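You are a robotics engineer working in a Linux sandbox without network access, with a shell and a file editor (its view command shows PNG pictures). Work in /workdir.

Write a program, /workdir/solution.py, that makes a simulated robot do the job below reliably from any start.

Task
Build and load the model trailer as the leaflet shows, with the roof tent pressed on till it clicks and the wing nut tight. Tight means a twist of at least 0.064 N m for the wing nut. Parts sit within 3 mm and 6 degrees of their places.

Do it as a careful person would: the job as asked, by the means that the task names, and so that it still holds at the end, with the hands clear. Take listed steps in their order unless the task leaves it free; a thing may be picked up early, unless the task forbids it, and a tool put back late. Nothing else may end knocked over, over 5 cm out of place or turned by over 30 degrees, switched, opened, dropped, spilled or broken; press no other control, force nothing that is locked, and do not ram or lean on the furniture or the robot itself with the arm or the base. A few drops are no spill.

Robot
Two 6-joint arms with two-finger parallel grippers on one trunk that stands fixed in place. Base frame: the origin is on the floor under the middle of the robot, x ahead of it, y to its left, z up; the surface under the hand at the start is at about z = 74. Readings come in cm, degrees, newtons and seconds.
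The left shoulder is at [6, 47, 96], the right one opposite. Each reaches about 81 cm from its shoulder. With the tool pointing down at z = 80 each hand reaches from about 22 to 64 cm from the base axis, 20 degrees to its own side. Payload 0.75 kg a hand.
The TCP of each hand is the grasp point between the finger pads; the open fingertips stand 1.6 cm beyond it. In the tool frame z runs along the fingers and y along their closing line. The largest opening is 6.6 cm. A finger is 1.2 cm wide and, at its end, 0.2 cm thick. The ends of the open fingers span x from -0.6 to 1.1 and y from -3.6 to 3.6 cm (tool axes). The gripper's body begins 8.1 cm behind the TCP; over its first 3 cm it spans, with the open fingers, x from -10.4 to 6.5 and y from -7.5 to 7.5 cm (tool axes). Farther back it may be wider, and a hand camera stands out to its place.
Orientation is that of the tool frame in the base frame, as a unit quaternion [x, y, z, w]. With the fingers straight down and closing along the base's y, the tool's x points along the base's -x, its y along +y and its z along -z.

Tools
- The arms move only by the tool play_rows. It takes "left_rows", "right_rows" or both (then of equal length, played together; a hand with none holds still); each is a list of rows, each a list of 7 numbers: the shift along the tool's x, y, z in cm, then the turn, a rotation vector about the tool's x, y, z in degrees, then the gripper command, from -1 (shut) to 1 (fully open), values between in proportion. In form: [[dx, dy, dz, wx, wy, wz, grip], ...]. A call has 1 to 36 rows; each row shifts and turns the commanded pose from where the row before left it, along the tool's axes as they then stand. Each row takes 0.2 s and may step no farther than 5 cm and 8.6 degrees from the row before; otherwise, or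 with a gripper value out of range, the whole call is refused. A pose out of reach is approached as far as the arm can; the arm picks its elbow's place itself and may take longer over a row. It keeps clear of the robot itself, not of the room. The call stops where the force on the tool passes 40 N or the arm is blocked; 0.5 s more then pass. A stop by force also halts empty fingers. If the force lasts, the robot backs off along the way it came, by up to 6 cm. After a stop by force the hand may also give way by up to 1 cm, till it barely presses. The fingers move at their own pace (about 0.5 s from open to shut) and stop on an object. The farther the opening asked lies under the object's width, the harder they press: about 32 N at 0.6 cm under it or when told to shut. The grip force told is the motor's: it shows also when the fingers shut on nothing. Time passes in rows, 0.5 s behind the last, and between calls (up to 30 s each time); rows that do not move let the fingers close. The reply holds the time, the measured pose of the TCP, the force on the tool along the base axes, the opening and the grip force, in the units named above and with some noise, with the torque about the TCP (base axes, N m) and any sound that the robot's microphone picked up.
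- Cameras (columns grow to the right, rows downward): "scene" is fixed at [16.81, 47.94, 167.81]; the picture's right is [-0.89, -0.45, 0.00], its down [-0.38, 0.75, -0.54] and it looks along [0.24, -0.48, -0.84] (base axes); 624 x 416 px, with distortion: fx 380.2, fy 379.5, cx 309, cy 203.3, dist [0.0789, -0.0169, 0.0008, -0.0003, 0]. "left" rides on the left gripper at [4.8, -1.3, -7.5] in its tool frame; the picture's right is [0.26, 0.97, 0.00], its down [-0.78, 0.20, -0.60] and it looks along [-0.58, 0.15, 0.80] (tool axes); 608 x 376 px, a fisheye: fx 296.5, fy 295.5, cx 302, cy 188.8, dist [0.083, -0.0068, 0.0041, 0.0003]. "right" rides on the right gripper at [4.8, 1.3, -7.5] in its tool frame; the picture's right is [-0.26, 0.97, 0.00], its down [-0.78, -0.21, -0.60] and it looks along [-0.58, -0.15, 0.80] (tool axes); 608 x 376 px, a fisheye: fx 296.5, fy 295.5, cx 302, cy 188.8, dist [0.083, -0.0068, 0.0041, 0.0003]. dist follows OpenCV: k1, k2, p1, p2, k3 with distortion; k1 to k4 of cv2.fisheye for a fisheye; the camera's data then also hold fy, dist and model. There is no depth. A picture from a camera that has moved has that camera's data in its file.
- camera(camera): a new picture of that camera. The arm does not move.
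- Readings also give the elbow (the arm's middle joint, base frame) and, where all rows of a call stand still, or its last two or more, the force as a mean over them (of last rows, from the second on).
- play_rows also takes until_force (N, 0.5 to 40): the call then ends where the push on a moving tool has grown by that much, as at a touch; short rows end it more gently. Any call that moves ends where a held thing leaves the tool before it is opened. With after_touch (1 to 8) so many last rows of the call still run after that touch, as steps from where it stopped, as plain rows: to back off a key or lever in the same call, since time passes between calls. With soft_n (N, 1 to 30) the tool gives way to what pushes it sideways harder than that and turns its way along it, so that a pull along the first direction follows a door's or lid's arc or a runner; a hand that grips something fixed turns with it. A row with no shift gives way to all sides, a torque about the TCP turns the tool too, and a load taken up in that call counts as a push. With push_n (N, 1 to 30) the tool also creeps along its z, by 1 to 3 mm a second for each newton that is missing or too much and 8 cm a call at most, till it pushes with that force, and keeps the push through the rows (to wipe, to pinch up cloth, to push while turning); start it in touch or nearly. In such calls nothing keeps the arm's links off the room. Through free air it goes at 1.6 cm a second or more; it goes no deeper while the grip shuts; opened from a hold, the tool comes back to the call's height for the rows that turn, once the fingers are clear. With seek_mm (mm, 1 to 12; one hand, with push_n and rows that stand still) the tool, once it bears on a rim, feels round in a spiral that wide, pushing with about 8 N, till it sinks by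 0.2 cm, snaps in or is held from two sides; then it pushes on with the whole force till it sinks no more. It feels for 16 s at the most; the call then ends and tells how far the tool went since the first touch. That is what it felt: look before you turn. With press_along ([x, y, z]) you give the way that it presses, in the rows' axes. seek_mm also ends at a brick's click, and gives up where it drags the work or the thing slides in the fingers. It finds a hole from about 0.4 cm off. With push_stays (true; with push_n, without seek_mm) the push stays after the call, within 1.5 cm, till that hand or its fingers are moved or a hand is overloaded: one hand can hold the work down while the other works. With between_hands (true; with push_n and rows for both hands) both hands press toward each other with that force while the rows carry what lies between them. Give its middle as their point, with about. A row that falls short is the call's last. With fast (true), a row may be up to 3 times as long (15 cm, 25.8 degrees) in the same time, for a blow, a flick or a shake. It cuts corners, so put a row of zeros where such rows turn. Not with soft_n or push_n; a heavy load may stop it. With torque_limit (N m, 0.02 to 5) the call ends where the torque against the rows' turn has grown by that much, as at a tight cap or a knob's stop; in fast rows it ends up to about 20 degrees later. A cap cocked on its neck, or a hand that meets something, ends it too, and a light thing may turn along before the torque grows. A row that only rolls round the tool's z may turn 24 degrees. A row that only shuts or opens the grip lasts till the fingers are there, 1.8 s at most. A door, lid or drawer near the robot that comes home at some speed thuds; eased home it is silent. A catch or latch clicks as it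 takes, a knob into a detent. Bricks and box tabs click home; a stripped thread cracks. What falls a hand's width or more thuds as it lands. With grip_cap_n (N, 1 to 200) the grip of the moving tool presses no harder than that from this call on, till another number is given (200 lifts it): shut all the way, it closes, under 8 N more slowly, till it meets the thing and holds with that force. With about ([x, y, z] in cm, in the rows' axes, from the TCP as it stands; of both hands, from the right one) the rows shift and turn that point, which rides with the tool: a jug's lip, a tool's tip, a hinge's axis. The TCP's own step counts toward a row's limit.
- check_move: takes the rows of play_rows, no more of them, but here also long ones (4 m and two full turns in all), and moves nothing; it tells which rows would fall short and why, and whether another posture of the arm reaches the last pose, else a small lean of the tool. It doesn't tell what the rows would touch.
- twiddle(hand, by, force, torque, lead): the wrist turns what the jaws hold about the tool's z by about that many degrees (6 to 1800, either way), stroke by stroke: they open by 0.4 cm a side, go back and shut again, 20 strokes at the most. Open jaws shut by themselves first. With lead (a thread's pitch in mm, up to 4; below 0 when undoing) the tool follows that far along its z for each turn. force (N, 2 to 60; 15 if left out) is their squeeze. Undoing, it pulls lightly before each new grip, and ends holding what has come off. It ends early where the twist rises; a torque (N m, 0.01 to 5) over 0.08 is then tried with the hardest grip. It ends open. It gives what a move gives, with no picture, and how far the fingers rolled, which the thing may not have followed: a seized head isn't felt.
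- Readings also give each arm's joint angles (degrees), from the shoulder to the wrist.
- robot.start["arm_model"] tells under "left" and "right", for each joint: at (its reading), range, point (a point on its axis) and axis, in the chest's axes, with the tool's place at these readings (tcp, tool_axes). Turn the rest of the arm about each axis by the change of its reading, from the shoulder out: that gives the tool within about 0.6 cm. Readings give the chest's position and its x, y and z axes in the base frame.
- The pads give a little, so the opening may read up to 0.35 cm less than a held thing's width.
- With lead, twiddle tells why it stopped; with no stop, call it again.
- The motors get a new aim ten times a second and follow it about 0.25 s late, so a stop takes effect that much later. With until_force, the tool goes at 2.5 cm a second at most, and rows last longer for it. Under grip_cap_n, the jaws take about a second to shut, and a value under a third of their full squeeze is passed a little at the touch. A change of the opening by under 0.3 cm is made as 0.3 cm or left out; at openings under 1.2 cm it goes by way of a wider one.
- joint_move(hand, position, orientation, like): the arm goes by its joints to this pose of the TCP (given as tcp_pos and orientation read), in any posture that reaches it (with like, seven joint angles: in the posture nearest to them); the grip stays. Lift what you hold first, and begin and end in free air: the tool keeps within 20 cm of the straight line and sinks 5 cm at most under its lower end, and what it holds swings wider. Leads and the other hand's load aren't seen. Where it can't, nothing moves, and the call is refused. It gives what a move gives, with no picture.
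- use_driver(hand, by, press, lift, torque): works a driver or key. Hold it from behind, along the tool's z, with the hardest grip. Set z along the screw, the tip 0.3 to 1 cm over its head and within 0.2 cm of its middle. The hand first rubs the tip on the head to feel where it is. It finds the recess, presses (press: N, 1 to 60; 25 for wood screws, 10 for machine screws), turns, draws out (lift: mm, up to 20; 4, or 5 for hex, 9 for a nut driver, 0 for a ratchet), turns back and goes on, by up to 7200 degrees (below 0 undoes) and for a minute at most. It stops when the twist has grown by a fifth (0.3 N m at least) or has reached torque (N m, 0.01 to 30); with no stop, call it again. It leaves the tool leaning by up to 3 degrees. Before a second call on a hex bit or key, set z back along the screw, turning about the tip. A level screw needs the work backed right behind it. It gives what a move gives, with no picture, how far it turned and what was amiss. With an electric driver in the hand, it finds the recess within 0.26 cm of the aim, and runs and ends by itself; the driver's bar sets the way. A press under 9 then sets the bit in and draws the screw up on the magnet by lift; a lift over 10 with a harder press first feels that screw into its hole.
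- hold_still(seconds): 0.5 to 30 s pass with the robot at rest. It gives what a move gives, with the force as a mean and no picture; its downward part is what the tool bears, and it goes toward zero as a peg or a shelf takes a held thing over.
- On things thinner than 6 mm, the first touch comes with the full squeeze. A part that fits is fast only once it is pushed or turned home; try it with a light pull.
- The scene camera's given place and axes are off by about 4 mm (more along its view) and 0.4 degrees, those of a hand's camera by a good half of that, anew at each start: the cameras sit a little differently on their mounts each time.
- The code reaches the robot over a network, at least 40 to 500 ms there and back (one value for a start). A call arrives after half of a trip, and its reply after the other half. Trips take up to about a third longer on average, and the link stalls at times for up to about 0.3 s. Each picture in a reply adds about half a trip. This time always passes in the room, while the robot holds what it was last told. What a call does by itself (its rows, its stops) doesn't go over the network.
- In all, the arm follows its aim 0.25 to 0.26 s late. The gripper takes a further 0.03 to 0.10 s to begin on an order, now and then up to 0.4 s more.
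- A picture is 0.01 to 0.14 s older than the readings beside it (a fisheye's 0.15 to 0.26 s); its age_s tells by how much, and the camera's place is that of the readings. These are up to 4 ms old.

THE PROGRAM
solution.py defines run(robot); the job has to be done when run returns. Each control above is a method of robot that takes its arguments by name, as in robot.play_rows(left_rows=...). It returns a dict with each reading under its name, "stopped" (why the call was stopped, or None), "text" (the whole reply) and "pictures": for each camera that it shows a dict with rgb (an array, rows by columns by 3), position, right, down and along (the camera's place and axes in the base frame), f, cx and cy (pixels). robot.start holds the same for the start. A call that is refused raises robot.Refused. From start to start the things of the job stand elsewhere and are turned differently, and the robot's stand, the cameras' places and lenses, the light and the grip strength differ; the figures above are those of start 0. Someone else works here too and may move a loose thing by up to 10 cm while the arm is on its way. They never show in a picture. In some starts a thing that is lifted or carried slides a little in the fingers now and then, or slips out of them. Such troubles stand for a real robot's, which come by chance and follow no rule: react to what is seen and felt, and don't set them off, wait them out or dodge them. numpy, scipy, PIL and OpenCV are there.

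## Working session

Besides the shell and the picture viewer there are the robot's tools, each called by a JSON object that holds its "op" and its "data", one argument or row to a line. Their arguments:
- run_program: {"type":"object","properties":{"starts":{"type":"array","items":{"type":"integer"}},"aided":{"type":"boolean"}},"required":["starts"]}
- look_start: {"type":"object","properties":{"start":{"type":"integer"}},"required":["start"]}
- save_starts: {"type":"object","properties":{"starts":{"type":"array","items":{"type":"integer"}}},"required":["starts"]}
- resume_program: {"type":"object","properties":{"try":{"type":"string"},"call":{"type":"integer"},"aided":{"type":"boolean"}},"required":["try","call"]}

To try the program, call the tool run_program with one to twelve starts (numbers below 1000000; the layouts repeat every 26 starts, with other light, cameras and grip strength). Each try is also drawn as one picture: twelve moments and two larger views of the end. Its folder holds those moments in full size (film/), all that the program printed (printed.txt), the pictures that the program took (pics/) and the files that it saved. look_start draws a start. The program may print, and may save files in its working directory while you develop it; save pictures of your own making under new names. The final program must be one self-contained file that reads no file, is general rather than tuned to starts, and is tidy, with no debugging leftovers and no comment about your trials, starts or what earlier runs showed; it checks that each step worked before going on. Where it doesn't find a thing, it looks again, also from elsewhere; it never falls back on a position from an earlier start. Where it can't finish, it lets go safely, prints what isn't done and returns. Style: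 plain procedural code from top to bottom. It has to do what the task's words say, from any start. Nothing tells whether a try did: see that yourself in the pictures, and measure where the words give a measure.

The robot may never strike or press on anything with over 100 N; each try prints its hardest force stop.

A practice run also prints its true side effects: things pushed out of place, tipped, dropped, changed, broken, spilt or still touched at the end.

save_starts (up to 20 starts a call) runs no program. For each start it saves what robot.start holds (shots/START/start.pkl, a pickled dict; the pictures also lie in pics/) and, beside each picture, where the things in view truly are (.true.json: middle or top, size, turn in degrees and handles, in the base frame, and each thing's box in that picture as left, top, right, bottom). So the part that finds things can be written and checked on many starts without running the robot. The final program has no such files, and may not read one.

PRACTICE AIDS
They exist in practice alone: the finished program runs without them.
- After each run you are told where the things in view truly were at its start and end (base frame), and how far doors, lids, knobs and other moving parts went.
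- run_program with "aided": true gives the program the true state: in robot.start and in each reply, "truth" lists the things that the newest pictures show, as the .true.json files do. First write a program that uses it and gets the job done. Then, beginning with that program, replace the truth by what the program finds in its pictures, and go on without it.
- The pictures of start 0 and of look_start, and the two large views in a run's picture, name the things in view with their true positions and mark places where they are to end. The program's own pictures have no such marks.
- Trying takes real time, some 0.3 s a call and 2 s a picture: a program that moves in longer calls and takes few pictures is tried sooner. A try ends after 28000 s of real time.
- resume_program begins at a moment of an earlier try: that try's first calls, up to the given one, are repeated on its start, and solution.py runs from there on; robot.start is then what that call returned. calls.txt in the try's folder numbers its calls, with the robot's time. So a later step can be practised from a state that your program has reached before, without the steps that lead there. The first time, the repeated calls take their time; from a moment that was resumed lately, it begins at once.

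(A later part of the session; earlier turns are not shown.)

View /workdir/v/a.png

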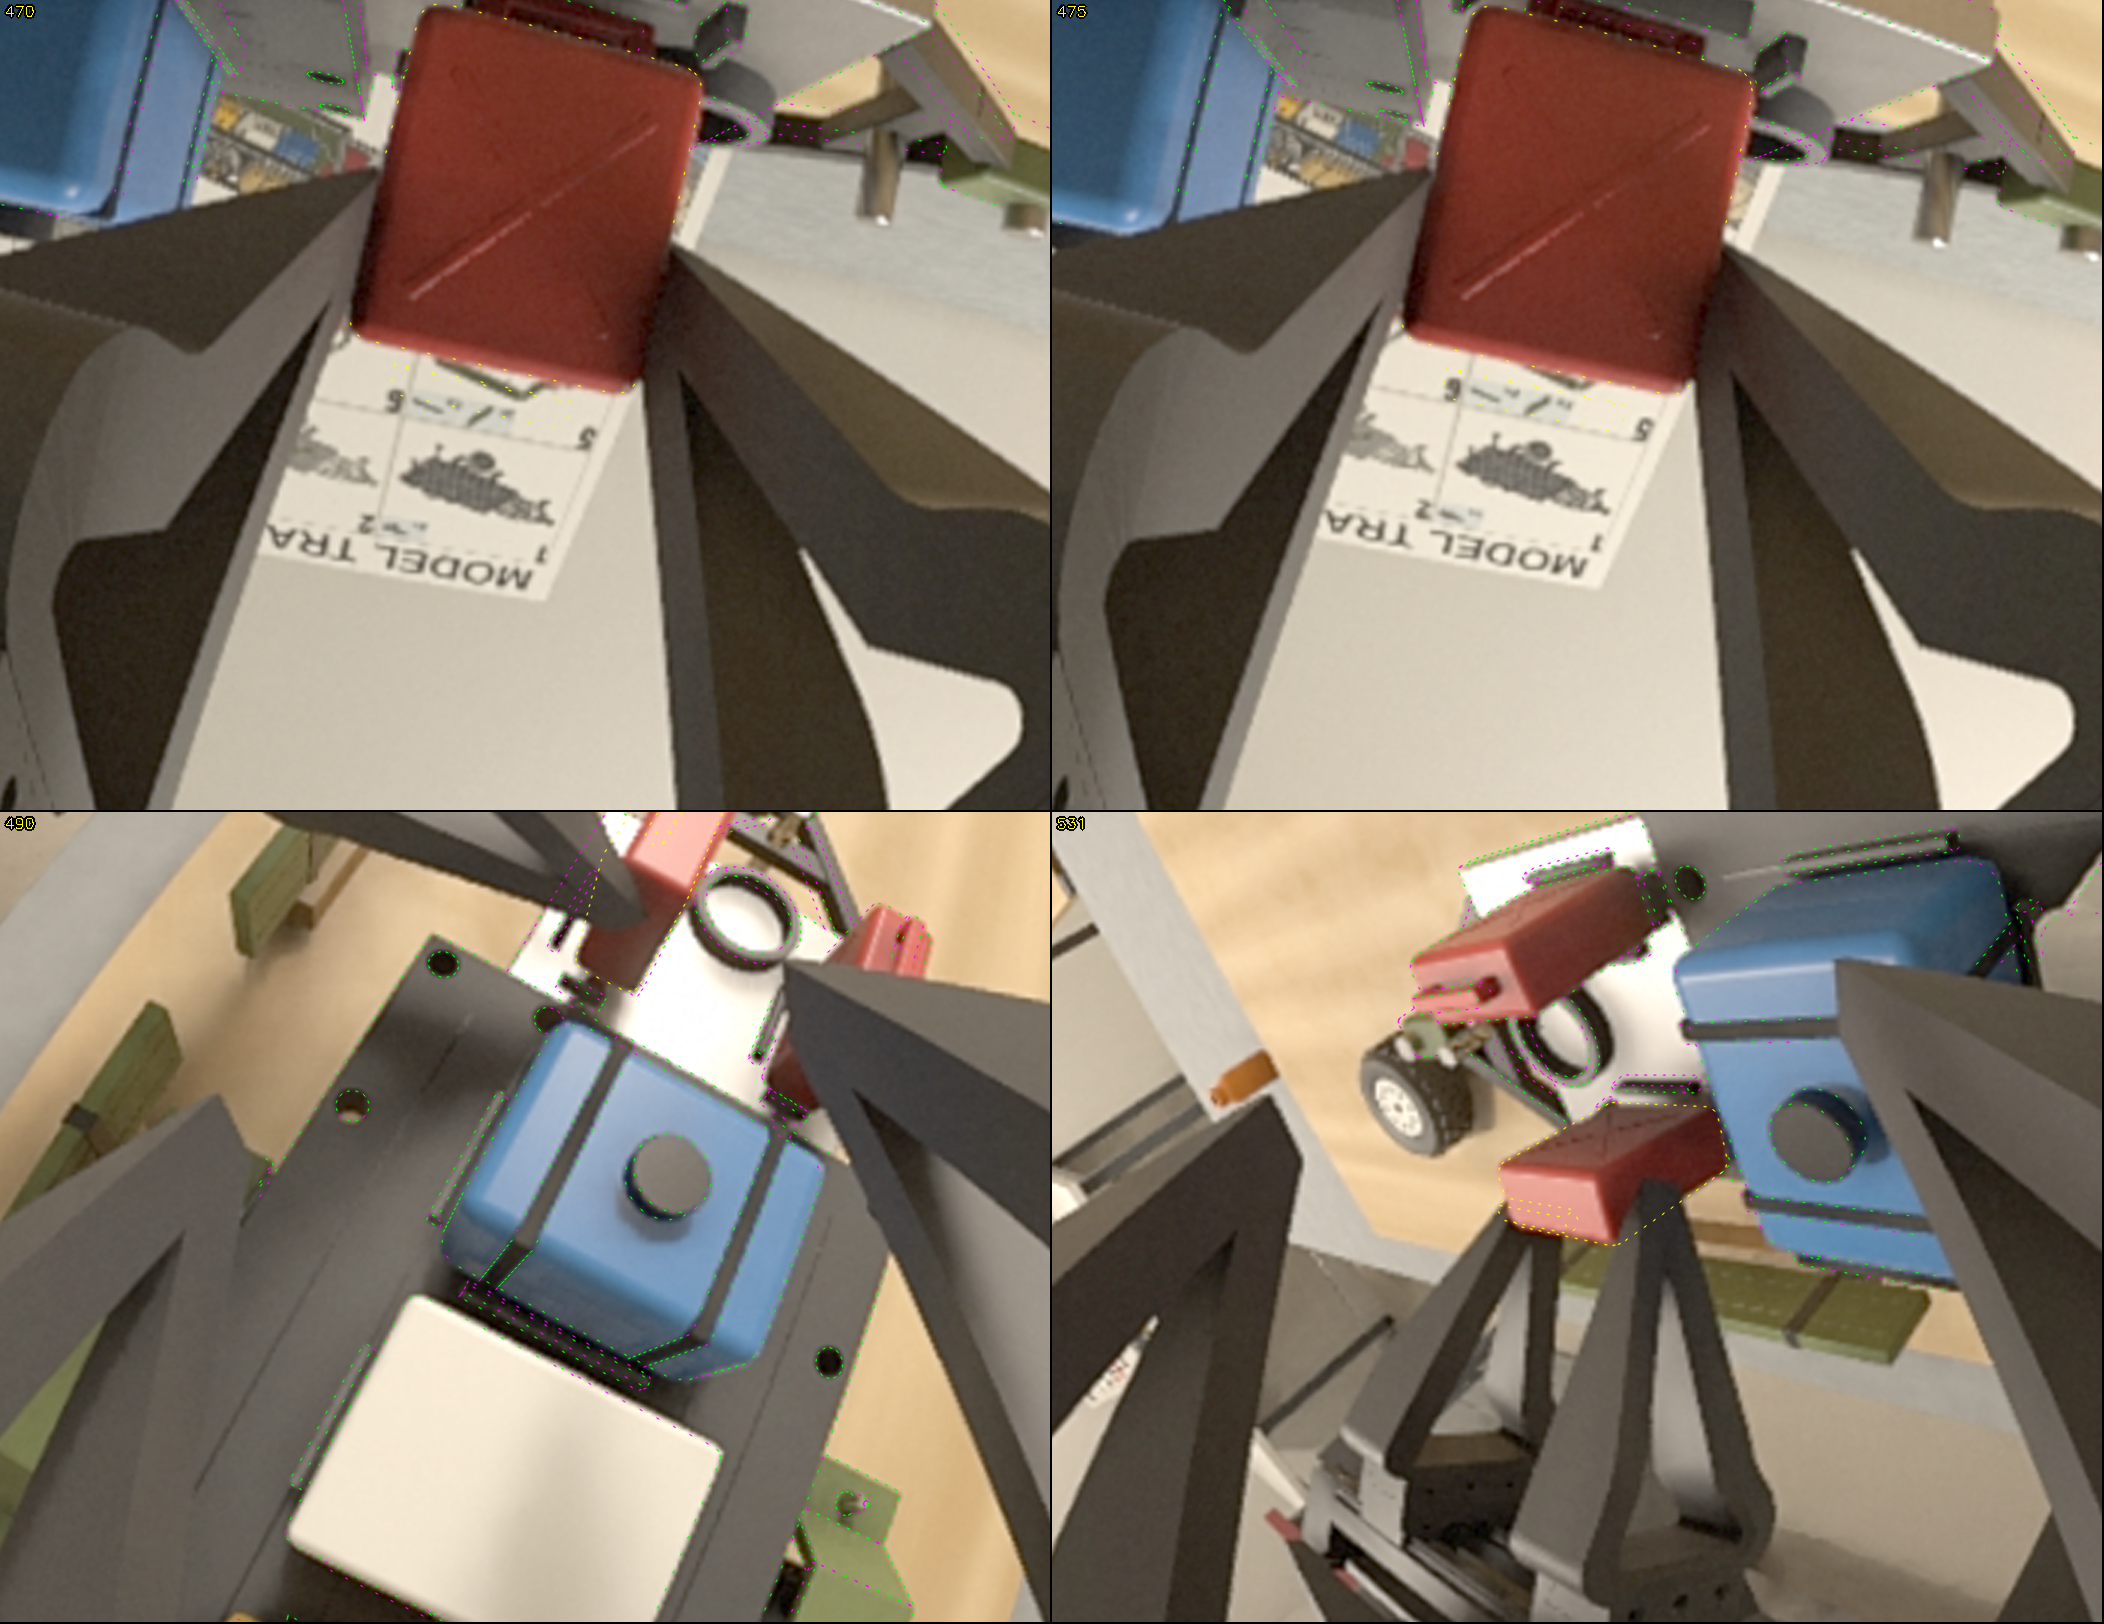

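```bash
cd /workdir; cat src/55_find.py
```

```text
# ---------------------------------------------------------------------------------------------
# Finding things.
# ---------------------------------------------------------------------------------------------
FOUND, SURELY_FOUND, GRID = 0.4, 0.7, 0.3
ROUND = ("bottle", "wheel")
GREY, GREEN = ((0, 0), (0.05, -0.12)), ((-0.04, -0.25), (-0.02, -0.6))
TINTS = {  # the palest and the fullest look of each part's colour, as log(red / green) and log(blue / green)
    "tank": ((-0.2, 0.17), (-0.65, 0.48)), "can": ((0.35, -0.04), (1.2, -0.2)), "chest": ((0.18, -0.7), (0.32, -1.8)),
    "bottle": ((0.42, -0.65), (0.75, -1.35)), "mudguard": GREEN, "side": GREEN, "end": GREEN,
    "cooler": ((0, 0), (0.08, -0.17)), "wheel": GREY, "rack": GREY, "hoop": ((0, 0), (0.2, -0.35)),
    "tent": ((0.08, -0.25), (0.25, -0.7)), "nut": ((0.12, -0.4), (0.5, -1.2))}
LIGHTNESS = {"cooler": (0.15, 9), "wheel": (-9, -0.8), "rack": (-9, -0.8), "nut": (-1.1, 9)}
ON_SIDE, ON_END, UPSIDE_DOWN = turn(0, 90), turn(1, 90), turn(0, 180)
OTHER_RESTS = {"tank": (ON_SIDE, ON_END), "cooler": (ON_SIDE, ON_END, UPSIDE_DOWN), "chest": (ON_SIDE, ON_END),
               "can": (ON_SIDE, ON_END), "bottle": (ON_SIDE,), "mudguard": (ON_SIDE, UPSIDE_DOWN), "side": (ON_SIDE,),
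               "end": (ON_SIDE,), "hoop": (ON_SIDE,), "rack": (), "wheel": (ON_SIDE,), "tent": (ON_SIDE, UPSIDE_DOWN),
               "nut": (ON_SIDE, UPSIDE_DOWN)}


def colours_of(view):
    """For each pixel log(red / green), log(blue / green), and its lightness against the usual one."""
    if "colours" not in view:
        logs = np.log(cv2.blur(view["lens"]["rgb"], (3, 3)) + np.float32(6))
        usual = np.percentile(logs[::4, ::4, 1], 70)
        view["colours"] = np.dstack([logs[..., ::2] - logs[..., 1:2], logs[..., 1] - usual]).astype(np.float32)
    return view["colours"]


def suits(colours, kind):
    """How well colours suit a kind of part, washed out by glare or not."""
    chroma, (pale, full) = colours[..., :2], np.array(TINTS[kind], np.float32)
    share = np.clip((chroma - pale) @ (full - pale) / ((full - pale) @ (full - pale)), 0, 1)
    tint = np.exp(-((chroma - pale - share[..., None] * (full - pale)) ** 2).sum(-1) / (2 * 0.08**2))
    if kind == "nut":
        tint = np.maximum(tint, np.clip(8 * colours[..., 2] - 1.5, 0, 1))
    dark, light = LIGHTNESS.get(kind, (-9, 9))
    return tint * np.clip(1 - 3.5 * np.maximum(dark - colours[..., 2], colours[..., 2] - light), 0.1, 1)


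def surface_pixels(view, thing, pose, others):
    """Pixels that the thing would fill."""
    points = thing["skin"][np.random.default_rng(0).permutation(len(thing["skin"]))[:60]]
    points = carry(pose, 0.9 * points + 0.1 * points.mean(0))
    pixels = to_pixels(view["lens"], carry(inverse(view["camera"]), points))
    return pixels[in_picture(view, pixels) & ~hidden(points, view["camera"][:3, 3], [*view["hand"], *others])]


def rough_poses(view, thing, guesses, radius, keep, others=()):
    """Slides each guess over the table, up to radius each way, and gives those that best meet the picture."""
    found, tint = [], suits(colours_of(view), thing["kind"]) if thing["kind"] in TINTS else None
    for guess in guesses:
        index = visible_edges(view, thing["shape"], guess, others)
        if len(index) < 12:
            continue
        index = index[np.random.default_rng(0).permutation(len(index))[:200]]
        pixels, normals, weights, motion = project_edges(view, thing["shape"], guess, index)
        motion = motion[:, :, :3] @ guess[:2, :3].T
        width = np.clip(np.ptp(pixels, axis=0).max() / 24, 1.2, 3)
        steps = np.arange(-radius, radius + 1e-6, max(radius / 14, 0.85 * width / np.abs(motion).max((1, 2)).mean()))
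        shifts = np.stack(np.meshgrid(steps, steps), -1).reshape(-1, 2)
        scores = nearness(view, pixels, normals, motion, shifts, width) @ weights / (weights.sum() + 3)
        if tint is not None:
            at = (surface_pixels(view, thing, guess, others) + (shifts @ motion.mean(0).T)[:, None]).astype(int)
            scores *= 0.2 + tint.take(at[..., 1] * tint.shape[1] + at[..., 0], mode="clip").sum(1) / (at.shape[1] + 1)
        found.append((scores.max(), frame((*shifts[scores.argmax()], 0)) @ guess))
    best = []
    for score, pose in sorted(found, key=lambda entry: -entry[0]):
        if len(best) < keep and all(np.dot(gap(pose, other), (1, 0.07)) > 1 for _, other in best):
            best.append((score, pose))
    return best


def on_trailer(job):
    return [thing for thing in job["things"] if thing["seat"] is not None]


def move_trailer(job, pose):
    for thing in on_trailer(job):
        thing["pose"] = pose @ thing["seat"]


def loaded_trailer(job):
    return joined([(thing["shape"], thing["seat"]) for thing in on_trailer(job)])


def find_large(view, shape, middle, reach, others):
    """The best fit of a large level shape within reach of a pose, or None."""
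    steps = np.arange(-reach, reach + 1, 5)
    guesses = [frame((x, y, 0)) @ middle @ turn(2, yaw) for x in steps for y in steps for yaw in (-6, -2, 2, 6)]
    fits = [fit_pose(view, shape, pose, wrist_doubt(view, pose, 0.6, 2.5) + spread(1, 1, 0.1, 0.1, 0.1, 3), others)
            for _, pose in rough_poses(view, {"kind": None, "shape": shape}, guesses, 3.5, 3, others)]
    trace("  large", [(round(fit["match"], 2), round(fit["count"])) for fit in fits])
    fits = [fit for fit in fits if fit["match"] > 0.55 and fit["count"] > 150]
    return max(fits, key=lambda fit: fit["match"], default=None)


def ground_height(job, points):
    """The height of the board or table under each point."""
    board = job["board"]["pose"]
    on_board = (np.abs(carry(inverse(board), points)[..., :2]) < BOARD_HALF).all(-1)
    return board[2, 3] - BOARD_THICK * ~on_board


def rested(job, thing, pose):
    """The pose, raised or lowered until the thing touches the board or table."""
    points = carry(pose, thing["skin"])
    return raised(pose, (ground_height(job, points) - points[:, 2]).max())


def laid_on(heights, thing, pose):
    """The pose, raised or lowered until the thing touches a height map."""
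    return raised(pose, -headroom(heights, carry(pose, thing["skin"])) - MARGINS[0])


def tipped(heights, thing, pose):
    """The pose in which a thing comes to lie on a height map when it is let go in this one."""
    middle, random = thing["skin"].mean(0), np.random.default_rng(0)
    arms = np.linalg.norm(np.cross(np.eye(3)[:, None], thing["skin"] - middle), axis=2).max(1)
    for _ in range(10):
        turns = [np.eye(4)] + [from_twist(np.r_[0, 0, 0, random.normal(size=3) * 6 / arms * (np.abs(pose[2, :3]) < 0.8)])
                               for _ in range(40)]
        pose = min((laid_on(heights, thing, pose @ frame(middle) @ turned @ frame(-middle)) for turned in turns),
                   key=lambda pose: carry(pose, middle)[2])
    return pose


def rest_guesses(job, thing, spot, rest):
    """Ways in which a thing may lie at a spot on one of its sides, also leaning on the board's edge."""
    middle, size = thing["skin"].mean(0), np.ptp(thing["skin"], axis=0).max()
    board = job["board"]["pose"]
    local = carry(inverse(board), (*spot, 0))[:2]
    beyond = np.abs(local) - BOARD_HALF
    outward = yaw_of(board) + (90 * np.sign(local[1]) if beyond[1] > beyond[0] else 180 * (local[0] < 0))
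    tilts = (0, min(18, 70 / size)) if -1.5 < beyond.max() < size / 2 + 1.5 else (0,)
    upright = rest[2, 2] > 0.9
    span = 1 if upright and thing["kind"] in ROUND else 180 if abs(rest[2, 2]) > 0.9 and thing["kind"] != "rack" else 360
    return [rested(job, thing, flat(*spot, 0, outward) @ turn(1, tilt) @ turn(2, yaw) @ rest @ frame(-middle))
            for tilt in tilts for yaw in np.arange(0, span, np.clip(90 / size, 6, 20))]


def table_grid(job):
    """Points over the board and the table round it, about as high as the middles of loose parts."""
    x, y = np.meshgrid(np.arange(-22.5, 34, GRID), np.arange(-54, 54, GRID), indexing="ij")
    return np.stack([x, y, np.full(x.shape, 0.4)], -1)


def grid_edges(view, grid, pixels):
    """How strong an edge shows at each cell's pixel. On the board's rim only edges that cross it count."""
    gx, gy = view["gx"] / view["floor"], view["gy"] / view["floor"]
    tensor = np.dstack([(gx * gx).sum(2), 2 * (gx * gy).sum(2), (gy * gy).sum(2)])
    tensor = cv2.blur(tensor / np.maximum(40, tensor[..., :1] + tensor[..., 2:]), (3, 3))
    xx, xy, yy = cv2.remap(tensor, pixels, None, cv2.INTER_LINEAR).transpose(2, 0, 1)
    edges, beyond = xx + yy, np.abs(grid[..., :2]) - BOARD_HALF
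    for axis in (0, 1):
        x, y = unit(np.gradient(pixels, axis=axis)).transpose(2, 0, 1)
        on_rim = (np.abs(beyond[..., 1 - axis]) < 0.8) & (beyond[..., axis] < 0.8)
        edges = np.where(on_rim, xx * x * x + xy * x * y + yy * y * y, edges)
    return np.clip(1.1 * edges - 0.1, 0, 1).astype(np.float32)


def from_above(job, view):
    """A view's colours and edges on the table's grid, and how well it shows each cell."""
    if "above" not in view:
        grid, back = table_grid(job), inverse(view["camera"])
        free = np.ones(view["gx"].shape[:2], np.uint8)
        for shape, pose, _ in view["hand"]:
            for solid in shape["solids"]:
                local = carry(back @ pose, (solid[:, None] + solid[::2]).reshape(-1, 3) / 2)
                cv2.fillConvexPoly(free, cv2.convexHull(to_pixels(view["lens"], local).astype(np.int32)), 0)
        local = carry(back @ job["board"]["pose"], grid)
        pixels, ranges = to_pixels(view["lens"], local).astype(np.float32), np.linalg.norm(local, axis=2)
        steep = (view["camera"][2, 3] - job["board"]["pose"][2, 3]) / ranges
        free = cv2.remap(cv2.erode(free, np.ones((9, 9), np.uint8)), pixels, None, cv2.INTER_NEAREST)
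        view["above"] = (cv2.remap(colours_of(view), pixels, None, cv2.INTER_LINEAR), grid_edges(view, grid, pixels),
                         (free * (local[..., 2] > 1) * steep**3 * 30 / np.maximum(ranges, 20)).astype(np.float32))
    return view["above"]


def spot_scores(job, thing, views):
    """For each cell of the grid, how much the views show of the thing's colour with edges that nothing known explains."""
    grid, back = table_grid(job), inverse(job["board"]["pose"])
    solids = [carry(back @ pose, solid) for shape, pose, _ in blockers(job, thing) for solid in shape["solids"]]
    total, weight = 0, 0.3
    for view in views:
        colours, edges, share = from_above(job, view)
        eye, free = carry(back, view["camera"][:3, 3]), np.ones(share.shape, np.uint8)
        for solid in solids[1:]:
            cast = eye + (solid - eye) * (eye[2] - grid[0, 0, 2]) / np.maximum(eye[2] - solid[:, 2:], 2)
            cv2.fillConvexPoly(free, cv2.convexHull(((cast - grid[0, 0])[:, 1::-1] / GRID).astype(np.int32)), 0)
        free = cv2.erode(free, np.ones((5, 5), np.uint8)) * (share > 0)
        evidence = suits(colours, thing["kind"]) * np.minimum(1, 4 * cv2.blur(edges * free, (7, 7)))
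        total, weight = total + share * free * evidence, weight + share * free
    size = np.ptp(thing["skin"], axis=0).max()
    scores = cv2.GaussianBlur((total / weight).astype(np.float32), (0, 0), min(1.4, 0.25 * size) / GRID)
    length = int(3 * size / GRID)
    return scores - np.maximum(cv2.blur(scores, (length, 1)), cv2.blur(scores, (1, length)))


def likely_spots(job, thing, views):
    """The best spots for a thing. The nut, being much like wood in colour, gets more of them."""
    scores, grid, spots = spot_scores(job, thing, views), carry(job["board"]["pose"], table_grid(job)), []
    least, count = max(0.015, 0.15 * scores.max()), 12 if thing["kind"] == "nut" else 3
    while len(spots) < count and scores.max() > least:
        spots.append(grid[np.unravel_index(scores.argmax(), scores.shape)])
        scores[np.linalg.norm(grid - spots[-1], axis=2) < 3] = 0
    return spots


def agree(job, thing, pose, doubt, views):
    """Fits a pose to several views in turn. Gives a score of how well they bear it out, and the pose."""
    hits, edges, tints, others = 0, 6, [0.5], blockers(job, thing)
    for view in views:
        slack = wrist_doubt(view, pose, 0.1, 0.25)
        fit = fit_pose(view, thing["shape"], pose, doubt + slack, others)
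        if fit["count"] == 0:
            continue
        hits, edges = hits + fit["count"] / (1 + 0.015 * fit["strayed"] ** 2), edges + fit["count"] / fit["match"]
        at = surface_pixels(view, thing, fit["pose"], others).astype(int)
        tints += list(suits(colours_of(view)[at[:, 1], at[:, 0]], thing["kind"]))
        info = np.linalg.inv(np.linalg.inv(fit["info"] / 4 + 1e-4 * np.eye(6)) + slack)
        doubt = np.linalg.inv(np.linalg.inv(doubt) + info)
        pose = pose @ from_twist(doubt @ info @ to_twist(inverse(pose) @ fit["pose"]))
        if hits < 0.4 * (edges - 6):
            break
    return hits / edges * min(1, 0.6 + np.mean(tints)), pose


def best_views(job, thing, point, views, count):
    """The views that show the space round a point best."""
    cloud = point + 1.5 * unit(np.random.default_rng(0).normal(size=(30, 3))) * (1, 1, 0.2)
    scores = []
    for view in views:
        local = carry(inverse(view["camera"]), cloud)
        shown = in_picture(view, to_pixels(view["lens"], local), 8) & (local[:, 2] > 1)
        shown &= ~hidden(cloud, view["camera"][:3, 3], view["hand"] + blockers(job, thing))
        distance = np.linalg.norm(local[0])
        scores.append(shown.mean() ** 2 * 30 / max(18, distance) * (view["camera"][2, 3] - point[2]) / distance)
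    return [views[k] for k in np.argsort(scores)[::-1][:count] if scores[k] > 0.2]


def doubt_about(thing, pose, shift, angle):
    """The doubt about a thing that rests somewhere, given for shifts along the table and turns on it."""
    middle = frame(carry(pose, thing["skin"].mean(0)))
    return spinless(thing, seen_from(pose, middle, spread(shift, shift, 0.6 * shift, 0.7 * angle, 0.7 * angle, angle)))


def spinless(thing, doubt):
    """The doubt, less any turn of a round thing about its own axis."""
    keep = np.diag([1, 1, 1, 1, 1, 0.01 if thing["kind"] in ROUND else 1])
    return keep @ doubt @ keep


def locate(job, thing, views, spots):
    """Searches the views for a loose thing at some spots. Gives a score and its pose, or None for that."""
    best, others, radius = (FOUND, None), blockers(job, thing), 0.6 + 0.35 * np.ptp(thing["skin"], axis=0).max()
    for rests, count in (([np.eye(4)], len(spots)), (OTHER_RESTS[thing["kind"]], 4)):
        for spot in spots[:count]:
            near = best_views(job, thing, spot, views, 3)
            guesses = [guess for rest in rests for guess in rest_guesses(job, thing, spot[:2], rest)]
            for _, pose in rough_poses(near[0], thing, guesses, radius, 3, others) if near else ():
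                pose = rested(job, thing, pose)
                score, pose = agree(job, thing, pose, doubt_about(thing, pose, 0.35, 7), near)
                score -= 0.2 * max(0, abs(rested(job, thing, pose)[2, 3] - pose[2, 3]) - 0.3) + 0.04 * (1 - pose[2, 2])
                trace("   try", thing["name"], pose[2, :3], len(near), score, to_twist(inverse(job["board"]["pose"]) @ pose))
                best = max(best, (score, pose), key=lambda entry: entry[0])
                if score < 0.3:
                    break
            if best[0] > SURELY_FOUND:
                return best
    return best


def lengthwise(thing, pose):
    """A long thing's edges fit anywhere along them: the poses farther along that are worth a try too."""
    size = np.ptp(thing["skin"], axis=0)
    slides = [side * 0.9 * k for k in range(1, 5) for side in SIDES] if size.max() > 9.5 else []
    return [pose @ frame(slide * np.eye(3)[size.argmax()]) for slide in slides]


def unexplained(job, view, thing):
    """The view, with the edges of the known things left out of account."""
    counted = np.ones_like(view["counted"])
    for known in [known for known in job["things"] if known["pose"] is not None and known is not thing]:
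        shape, seen = known["shape"], inverse(view["camera"]) @ known["pose"]
        index = visible_edges(view, shape, known["pose"], blockers(job, thing, known), -20)
        ends = shape["points"][index, None] + shape["steps"][index, None] * [[-0.5], [0.5]]
        cv2.polylines(counted, np.round(to_pixels(view["lens"], carry(seen, ends))).astype(np.int32), False, 0, 3)
    return {**{key: view[key] for key in view if key != "maps"}, "counted": counted}


def comb(job, thing, views, point):
    """Searches all round a point for a thing that has fallen, also on top of others. Gives a score and its pose."""
    floors = [height_map(job, [thing["name"]], (0, job["board"]["pose"][2, 3] + top))[0] for top in (2, np.inf)]
    views, others, found = [unexplained(job, view, thing) for view in views], blockers(job, thing), []
    for x, y, heights in product(range(-10, 11, 4), range(-10, 11, 4), floors):
        spot = point + (x, y, 0)
        spot[2] -= headroom(heights, spot[None])
        if heights is floors[1] and headroom(floors[0], spot[None]) < 1:
            continue
        guesses = [laid_on(heights, thing, guess) for rest in (np.eye(4), *OTHER_RESTS[thing["kind"]])
                   for guess in rest_guesses(job, thing, spot[:2], rest)]
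        for view in best_views(job, thing, spot, views, 1):
            found += [(*entry, heights) for entry in rough_poses(view, thing, guesses, 2.3, 2, others)]
    found = [(0, *entry[1:]) for entry in sorted(found, key=lambda entry: -entry[0])]
    for count, shift, angle in ((16, 0.5, 6), (6, 0.3, 4), (3, 0.2, 3), (2, 0.2, 3)):
        for _, pose, heights in sorted(found, key=lambda entry: -entry[0])[:count]:
            near, pose = best_views(job, thing, carry(pose, thing["skin"].mean(0)), views, 3), tipped(heights, thing, pose)
            score, pose = agree(job, thing, pose, doubt_about(thing, pose, shift, angle), near)
            afloat = min(gap(pose, other)[0] for other in (laid_on(heights, thing, pose), rested(job, thing, pose)))
            trace("   comb", thing["name"], count, len(near), score, afloat, to_twist(pose))
            found.append((score - 0.2 * max(0, afloat - 0.3), pose, heights))
    return max([(FOUND, None), *(entry[:2] for entry in found)], key=lambda entry: entry[0])


SURVEY = (  # hand, what to look at, a point on it, distance, and the tool's yaw, lean and bearing of lean
    ("right", "trailer", (0, 0, 0), 25, 0, 0, 0), ("right", "trailer", (0, -2, 0), 21, -60, 30, 0),
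    ("right", "board", (-12, -30, 0), 27, -90, 30, 90), ("right", "trailer", (0, -2, 0), 21, 90, 20, 90),
    ("right", "board", (6, -38, 0), 28, 90, 30, -90), ("right", "board", (-8, -42, 0), 27, 120, 30, -60),
    ("right", "trailer", (0, 0, 0), 21, 160, 25, 0),
    ("left", "trailer", (0, 11, 0), 27, -50, 15, -50), ("left", "trailer", (0, 13, 0), 21, -130, 35, -30),
    ("left", "board", (-12, 40, 0), 27, -120, 30, 60), ("left", "board", (-12, 30, 0), 30, -90, 30, 90),
    ("left", "board", (6, 44, 0), 27, -90, 15, 90), ("left", "board", (-12, 22, 0), 30, 0, 15, 180),
    ("left", "trailer", (0, 14, 0), 21, 40, 30, -70), ("left", "board", (0, 22, 0), 30, 90, 30, -90),
    ("left", "board", (18, 38, 0), 27, 130, 30, -50), ("left", "board", (16, 26, 0), 27, 130, 30, -30))
HOLDERS = {"side 1": (-12.5, -10.05, 1.33, 90), "side 2": (-12.5, 10.95, 1.33, 90), "end 1": (-13, -27.55, 1.33, 90),
           "end 2": (-8, -27.55, 1.33, 90), "hoop 1": (-3, -25.54, 1.33, 90), "hoop 2": (1.8, -25.54, 1.33, 90),
           "rack 1": (10.53, -29.05, 1.08, 0)}
SEARCH_ORDER = ("tank", "chest", "can", "bottle", "mudguard", "wheel", "cooler", "tent", "side", "end", "hoop", "rack", "nut")


def sightings_in(job, view, shapes, known, slack):
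    """Sightings of the trailer and the board: known ones are fitted near their poses, others searched for."""
    out = []
    for name, shape in shapes.items():
        pose = job[name]["pose"]
        others = [(shapes[other], job[other]["pose"], 0.1) for other in known if other != name]
        if name in known:
            doubt = wrist_doubt(view, pose, slack, 2.3 * slack) + spread(slack, slack, 0.05, 0.1, 0.1, slack)
            fit = fit_pose(view, shape, pose, doubt, others)
        else:
            fit = find_large(view, shape, pose, 5, others) if known or name == "trailer" else None
        trace("  sighting", name, *((fit["match"], fit["count"], fit["strayed"], to_twist(inverse(pose) @ fit["pose"])) if fit else ()))
        if fit and fit["match"] > 0.5 and fit["count"] > 60:
            out.append(sighting(view, name, fit))
    return out


def survey(job):
    """Looks over the table with both hands and calibrates the arms by it. Gives the views, or None."""
    board, trailer = job["board"], job["trailer"]
    board["pose"] = find_board(job["robot"].start["pictures"]["scene"], TABLE_HEIGHT + BOARD_THICK)
    trailer["pose"] = raised(board["pose"], DECK_HEIGHT)
    stock = [(thing["shape"], flat(*HOLDERS[thing["name"]])) for thing in job["things"] if thing["name"] in HOLDERS]
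    shapes = {"trailer": trailer["shape"], "board": joined([(board["shape"], np.eye(4)), *stock])}
    views, sightings = [], []
    for hand, name, point, distance, *bearing in SURVEY:
        pose = look_pose(job, hand, carry(job[name]["pose"], point), distance, *bearing, lowest=TABLE_HEIGHT + 16)
        if pose is None or not travel(job, hand, pose):
            continue
        views.append(take_view(job, hand))
        count = sum(view["by"] == hand and seen == "trailer" for view, seen, _, _ in sightings)
        known = {seen for _, seen, _, _ in sightings} if count else set()
        sightings += sightings_in(job, views[-1], shapes, known, 0.7 / max(1, count))
        calibrate(job, sightings)
        trace("survey", hand, [name for other, name, _, _ in sightings if other is views[-1]], job["arms"][hand]["offsets"], to_twist(board["pose"]), to_twist(inverse(board["pose"]) @ trailer["pose"]))
    if len({(view["by"], seen) for view, seen, _, _ in sightings}) < 4:
        return None
    sightings = [found for view in views for found in sightings_in(job, aim_view(job, view), shapes, shapes, 0.12)]
    calibrate(job, sightings)
    trace("calibrated", len(sightings), *(arm["offsets"] for arm in job["arms"].values()), to_twist(board["pose"]), to_twist(inverse(board["pose"]) @ trailer["pose"]))
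    return [aim_view(job, view) for view in views]


def find_parts(job, views):
    """Checks that the holders hold their parts, and searches the views for all other parts."""
    held = [thing for thing in job["things"] if thing["name"] in HOLDERS]
    for part in held:
        part["pose"] = job["board"]["pose"] @ flat(*HOLDERS[part["name"]])
    for part in held:
        near = best_views(job, part, carry(part["pose"], part["skin"].mean(0)), views, 3)
        poses = [part["pose"] @ turn(2, yaw) for yaw in (0, 180)[:1 + (part["kind"] == "rack")]]
        fits = [agree(job, part, pose, doubt_about(part, pose, 0.15, 1.2), near) for pose in poses]
        score, pose = max(fits, key=lambda fit: fit[0])
        trace("holder", part["name"], score, to_twist(inverse(poses[0]) @ pose))
        part["pose"] = pose if score > FOUND else None
    for kind in SEARCH_ORDER:
        for part in job["things"]:
            if part["kind"] == kind and part["pose"] is None:
                score, part["pose"] = locate(job, part, views, likely_spots(job, part, views))
                trace("found", part["name"], score, part["pose"] is not None and to_twist(part["pose"]))
```

```bash
cd /workdir; cat src/30_vision.py; grep -n "can" runs/030_start162/trace.txt | head -24 | cut -c1-200
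```

```text
# ---------------------------------------------------------------------------------------------
# Fitting a shape to the edges in a picture.
# ---------------------------------------------------------------------------------------------


def make_view(picture, camera):
    """A picture with its gradients; camera is where it was taken from."""
    tone = np.sqrt((picture["rgb"].astype(np.float32) + 4) / 259)
    tone = cv2.GaussianBlur(tone, (0, 0), 0.6)
    gx, gy = cv2.Scharr(tone, -1, 1, 0) / 32, cv2.Scharr(tone, -1, 0, 1) / 32
    noise = float(np.percentile(np.sqrt((gx * gx + gy * gy).sum(2)), 30))
    return {"lens": picture, "camera": camera, "gx": gx, "gy": gy, "floor": max(0.005, 2.2 * noise), "hand": [],
            "counted": np.ones(gx.shape[:2], np.uint8)}


def in_picture(view, pixels, border=3):
    rows, columns = view["lens"]["rgb"].shape[:2]
    return ((pixels > border) & (pixels < np.array([columns, rows]) - 1 - border)).all(-1)


def hidden(points, eye, blockers):
    """Which points can't be seen from eye. Blockers are (shape, pose, margin)."""
    out, ranges = np.zeros(len(points), bool), np.linalg.norm(points - eye, axis=1)[:, None]
    rays = (points - eye) / ranges
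    for shape, pose, margin in blockers:
        middles = carry(pose, shape["middles"]) - eye
        along, radii = rays @ middles.T, shape["radii"] + abs(margin)
        grazed = ((middles**2).sum(1) - along**2 < radii**2) & (along < ranges + radii) & (along > -radii)
        start = (eye - pose[:3, 3]) @ pose[:3, :3]
        for k in np.flatnonzero(grazed.any(0)):
            near, planes = np.flatnonzero(grazed[:, k] & ~out), shape["planes"][k]
            rate = planes[:, :3] @ ((points[near] - eye) @ pose[:3, :3]).T
            rate[np.abs(rate) < 1e-9] = 1e-9
            t = (margin - planes[:, 3] - planes[:, :3] @ start)[:, None] / rate
            out[near] = np.where(rate < 0, t, 0).max(0, initial=0) < np.where(rate > 0, t, 1).min(0, initial=1)
    return out


def visible_edges(view, shape, pose, others=(), border=3):
    """Indices of the shape's edge points that show in the view."""
    eye = carry(inverse(pose), view["camera"][:3, 3])
    facing = np.einsum("nij,nj->ni", shape["normals"], unit(eye - shape["points"]))
    shown = np.where(shape["sharp"], facing.max(1) > 0.05, facing[:, 0] * facing[:, 1] < 0)
    local = carry(inverse(view["camera"]) @ pose, shape["points"])
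    index = np.flatnonzero(shown & (local[:, 2] > 0.5) & in_picture(view, to_pixels(view["lens"], local), border))
    blockers = [(shape, pose, -0.02), *view["hand"], *others]
    return index[~hidden(carry(pose, shape["points"][index]), view["camera"][:3, 3], blockers)]


def project_edges(view, shape, pose, index):
    """Pixels, edge normals and weights of edge points, and how the pixels move with the pose."""
    seen = inverse(view["camera"]) @ pose
    points = shape["points"][index]
    local = carry(seen, points)
    pixels = to_pixels(view["lens"], local)
    slide = np.stack([to_pixels(view["lens"], local + 1e-3 * seen[:3, k]) - pixels for k in range(3)], -1) / 1e-3
    along = np.einsum("nij,nj->ni", slide, shape["steps"][index])
    weights = np.minimum(1, np.linalg.norm(along, axis=1) / 4)
    motion = np.concatenate([slide, np.radians(np.cross(points[:, None], slide))], 2)
    return pixels, unit(along[:, ::-1] * [-1, 1]), weights, motion


def edge_peaks(view, pixels, normals, reach):
    """Offsets along each normal at which the picture has a like-running edge, and their clearness."""
    offsets = np.arange(-reach, reach + 0.1, 0.5)
    tangents = normals[:, ::-1] * [1, -1]
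    gx = gy = 0
    for side in (-1.2, 0, 1.2):
        at = (pixels + side * tangents)[:, None] + offsets[:, None] * normals[:, None]
        at = at.astype(np.float32)
        gx = gx + cv2.remap(view["gx"], at, None, cv2.INTER_CUBIC) / 3
        gy = gy + cv2.remap(view["gy"], at, None, cv2.INTER_CUBIC) / 3
    nx, ny = normals[:, 0, None, None], normals[:, 1, None, None]
    across, along = np.linalg.norm(gx * nx + gy * ny, axis=2), np.linalg.norm(gx * ny - gy * nx, axis=2)
    before, here, after = across[:, :-2], across[:, 1:-1], across[:, 2:]
    clear = np.clip((here - 0.6 * view["floor"]) / (2 * view["floor"]), 0, 1)
    clear *= (here >= before) & (here > after) & (along[:, 1:-1] < 0.5 * here)
    shift = 0.25 * (before - after) / np.minimum(before - 2 * here + after, -1e-9)
    return offsets[1:-1] + np.clip(shift, -0.25, 0.25), clear


def pull_to_peaks(places, clear, at, width):
    """For each edge point, the nearby peak that it is drawn to and how surely it belongs there."""
    pull = clear * np.exp(-0.5 * ((places - at[:, None]) / width) ** 2)
    total = pull.sum(1)
    return (pull * places).sum(1) / (total + 1e-9), total / (total + 0.15)


def best_guess(score, count, rounds):
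    """Searches the unit normal space for the highest score(samples, round)."""
    random = np.random.default_rng(0)
    samples = random.normal(size=(count, 6)) * np.linspace(0, 1.3, count)[:, None] ** 0.5
    for step in range(rounds):
        order = np.argsort(-score(samples, step))
        elite = samples[order[:count // 25]]
        fresh = elite[np.arange(count - len(elite)) % len(elite)]
        fresh = fresh + random.multivariate_normal(np.zeros(6), 0.2 * np.cov(elite.T) + 1e-5 * np.eye(6), len(fresh))
        samples = np.vstack([elite, fresh])
    return samples[0]


def edge_maps(view):
    """For each of eight edge directions, every pixel's distance from such an edge in eighths of a pixel."""
    if "maps" not in view:
        pick = (view["gx"] ** 2 + view["gy"] ** 2).argmax(2)[..., None]
        gx, gy = (np.take_along_axis(view[key], pick, 2)[..., 0] for key in ("gx", "gy"))
        scale = 100 / view["floor"]
        edges = cv2.Canny((gx * scale).astype(np.int16), (gy * scale).astype(np.int16), 70, 130, L2gradient=True)
        edges, angle = edges * view["counted"] > 0, np.arctan2(gy, gx)
        masks = [~(edges & (np.abs(np.cos(angle - k * np.pi / 8)) > 0.95)) for k in range(8)]
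        view["maps"] = np.array([cv2.convertScaleAbs(cv2.distanceTransform(mask.astype(np.uint8), cv2.DIST_L2, 3), alpha=8)
                                 for mask in masks])
    return view["maps"]


def nearness(view, pixels, normals, motion, moves, width):
    """For each move of a shape, how near each of its edge points then comes to a like-running edge."""
    maps, moves, motion = edge_maps(view), moves.astype(np.float32), motion.astype(np.float32)
    x, y = ((moves @ motion[:, k].T + (pixels[:, k] + 0.5).astype(np.float32)).astype(np.int32) for k in (0, 1))
    channel = np.round(np.arctan2(normals[:, 1], normals[:, 0]) * 8 / np.pi).astype(np.int32) % 8
    distance = maps.take((y + channel * maps.shape[1]) * maps.shape[2] + x, mode="clip") / np.float32(8 * width)
    return 1 / (1 + distance * distance)


def search_pose(view, shape, pose, doubt, others=()):
    """The pose within doubt (a covariance in the shape's frame) that best meets the picture's edges."""
    index = visible_edges(view, shape, pose, others)
    if len(index) < 10:
        return pose
    index = index[np.random.default_rng(0).permutation(len(index))[:260]]
    pixels, normals, weights, motion = project_edges(view, shape, pose, index)
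    root = np.linalg.cholesky(doubt + 1e-10 * np.eye(6))
    motion = motion @ root
    widths = np.geomspace(np.clip(np.sqrt((motion**2).sum(2).mean()) / 3, 1.5, 5), 1.0, 7)

    def score(samples, step):
        near = nearness(view, pixels, normals, motion, samples, widths[step])
        return near @ weights / weights.sum() - 0.004 * (samples**2).sum(1)

    return pose @ from_twist(root @ best_guess(score, 1250, len(widths)))


def refine_pose(view, shape, pose, guess, doubt, others=()):
    """Settles the pose on the nearest edges. Gives it with the share and number of edge points that
    found an edge, and the information (inverse covariance) that the picture holds about it."""
    prior = np.linalg.inv(doubt + 1e-10 * np.eye(6))
    fit = {"pose": pose, "match": 0.0, "count": 0.0, "info": np.zeros((6, 6)), "slope": np.zeros(6)}
    for widths in ((2.0, 1.6, 1.3, 1.0), (1.0, 0.8, 0.7, 0.7, 0.7)):
        index = visible_edges(view, shape, pose, others)
        if len(index) < 6:
            break
        pixels, normals, weights, motion = project_edges(view, shape, pose, index)
        weights = weights * np.maximum(1e-3, view["counted"][tuple(pixels.round().astype(int).T[::-1])])
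        rows = np.einsum("ni,nij->nj", normals, motion)
        places, clear = edge_peaks(view, pixels, normals, 6)
        strayed, move = to_twist(inverse(guess) @ pose), np.zeros(6)
        for width in widths:
            target, sure = pull_to_peaks(places, clear, rows @ move, width)
            weighted = rows.T * (weights * sure / (1.6 * width) ** 2)
            move = np.linalg.solve(weighted @ rows + prior, weighted @ target - prior @ strayed)
        pose = pose @ from_twist(move)
        hit = ((np.abs(places - (rows @ move)[:, None]) < 1.0) * np.minimum(1, 3 * clear)).max(1)
        fit = {"pose": pose, "match": hit @ weights / weights.sum(), "count": hit @ weights,
               "info": weighted @ rows, "slope": weighted @ (target - rows @ move)}
    return fit


def fit_pose(view, shape, guess, doubt, others=()):
    """The best of a fit from the guess itself and one from a search around it."""
    fits = [refine_pose(view, shape, pose, guess, doubt, others)
            for pose in (guess, search_pose(view, shape, guess, doubt, others))]
    prior = np.linalg.inv(doubt + 1e-10 * np.eye(6))
    for fit in fits:
        strayed = to_twist(inverse(guess) @ fit["pose"])
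        fit["strayed"] = float(np.sqrt(strayed @ prior @ strayed))
        fit["doubt"] = np.linalg.inv(fit["info"] + prior)
    return max(fits, key=lambda fit: fit["match"] - 0.003 * fit["strayed"] ** 2)


105:[36]    try can 1 [ 0.03 -0.01  1.  ] 3 0.26 [ -19.36   40.02   -0.85   -2.36    0.08 -139.11]
106:[36]    try can 1 [0.01 0.   1.  ] 3 0.75 [   3.86   38.54   -0.17   -0.92   -0.65 -146.8 ]
107:[36]    try can 1 [0.01 0.06 1.  ] 3 0.48 [   3.93   38.07   -0.13   -0.62   -5.21 -165.99]
108:[36]    try can 1 [0.01 0.   1.  ] 3 0.50 [   3.76   38.57   -0.28   -0.67   -0.66 -130.61]
109:[36] found can 1 0.75 [  59.81   36.69   74.27   -0.92   -0.65 -146.89]
110:[36]    try can 2 [ 0.03 -0.01  1.  ] 3 0.26 [ -19.36   40.02   -0.85   -2.36    0.08 -139.11]
111:[36]    try can 2 [ 0.01 -0.02  1.  ] 2 0.35 [-20.41  39.    -0.91  -1.66  -0.04 -63.17]
112:[36]    try can 2 [-0.   -0.03  1.  ] 2 0.27 [-20.5   38.83  -0.87  -1.56   1.52 -77.94]
113:[36]    try can 2 [-0.05 -0.1   0.99] 3 0.33 [-19.93  39.42  -1.09  -5.15   3.8  -19.27]
114:[36]    try can 2 [-0.01 -0.11  0.99] 3 0.30 [-19.96  39.43  -1.13  -5.82   2.25 -28.67]
115:[36]    try can 2 [0.11 0.98 0.18] 3 0.59 [-21.86  41.06  -0.1   73.54  41.8   59.88]
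116:[36]    try can 2 [-0.01  1.   -0.  ] 3 0.72 [-22.05  40.91  -0.14  77.15  55.44  54.31]
117:[36]    try can 2 [-0.95  0.3  -0.02] 3 0.32 [-19.03  41.51   1.06  85.35  48.86 -65.73]
118:[36] found can 2 0.72 [33.9  39.1  74.3  77.19 55.37 54.24]
430:[401] MOVE can 1 left True 3.36 lean 35.28 35.00 [-0.   -1.22  3.55] [57.52  2.88 80.07] 693.70
431:[404]    sight can 1 0.89 48.95 [0.04 0.17 0.   1.16 0.16 0.45]
432:[407]    sight can 1 0.85 48.52 [ 0.04  0.03 -0.   -0.22 -0.18  0.01]
435:[414]    load can 1 0.80 48.04 [-0.19 -0.02  0.33  0.33  2.04 -0.42]
438:[417]    load can 1 0.79 47.17 [-0.1   0.03  0.22 -0.73 -1.26 -0.3 ]
444:[433]    load can 1 0.83 49.48 [-0.    0.01  0.03 -0.2   0.16 -0.11]
448:[433]   MISSED can 1 False
450:[440]    load can 1 0.75 44.43 [-0.02  0.01  0.04 -0.28 -0.38  0.33]
460:[449]    load can 1 0.84 49.19 [-0.03  0.03  0.   -0.16  0.36  0.06]
469:[456]    sight can 1 0.86 56.87 [-0.    0.03  0.05  0.51 -0.02 -0.58]
```

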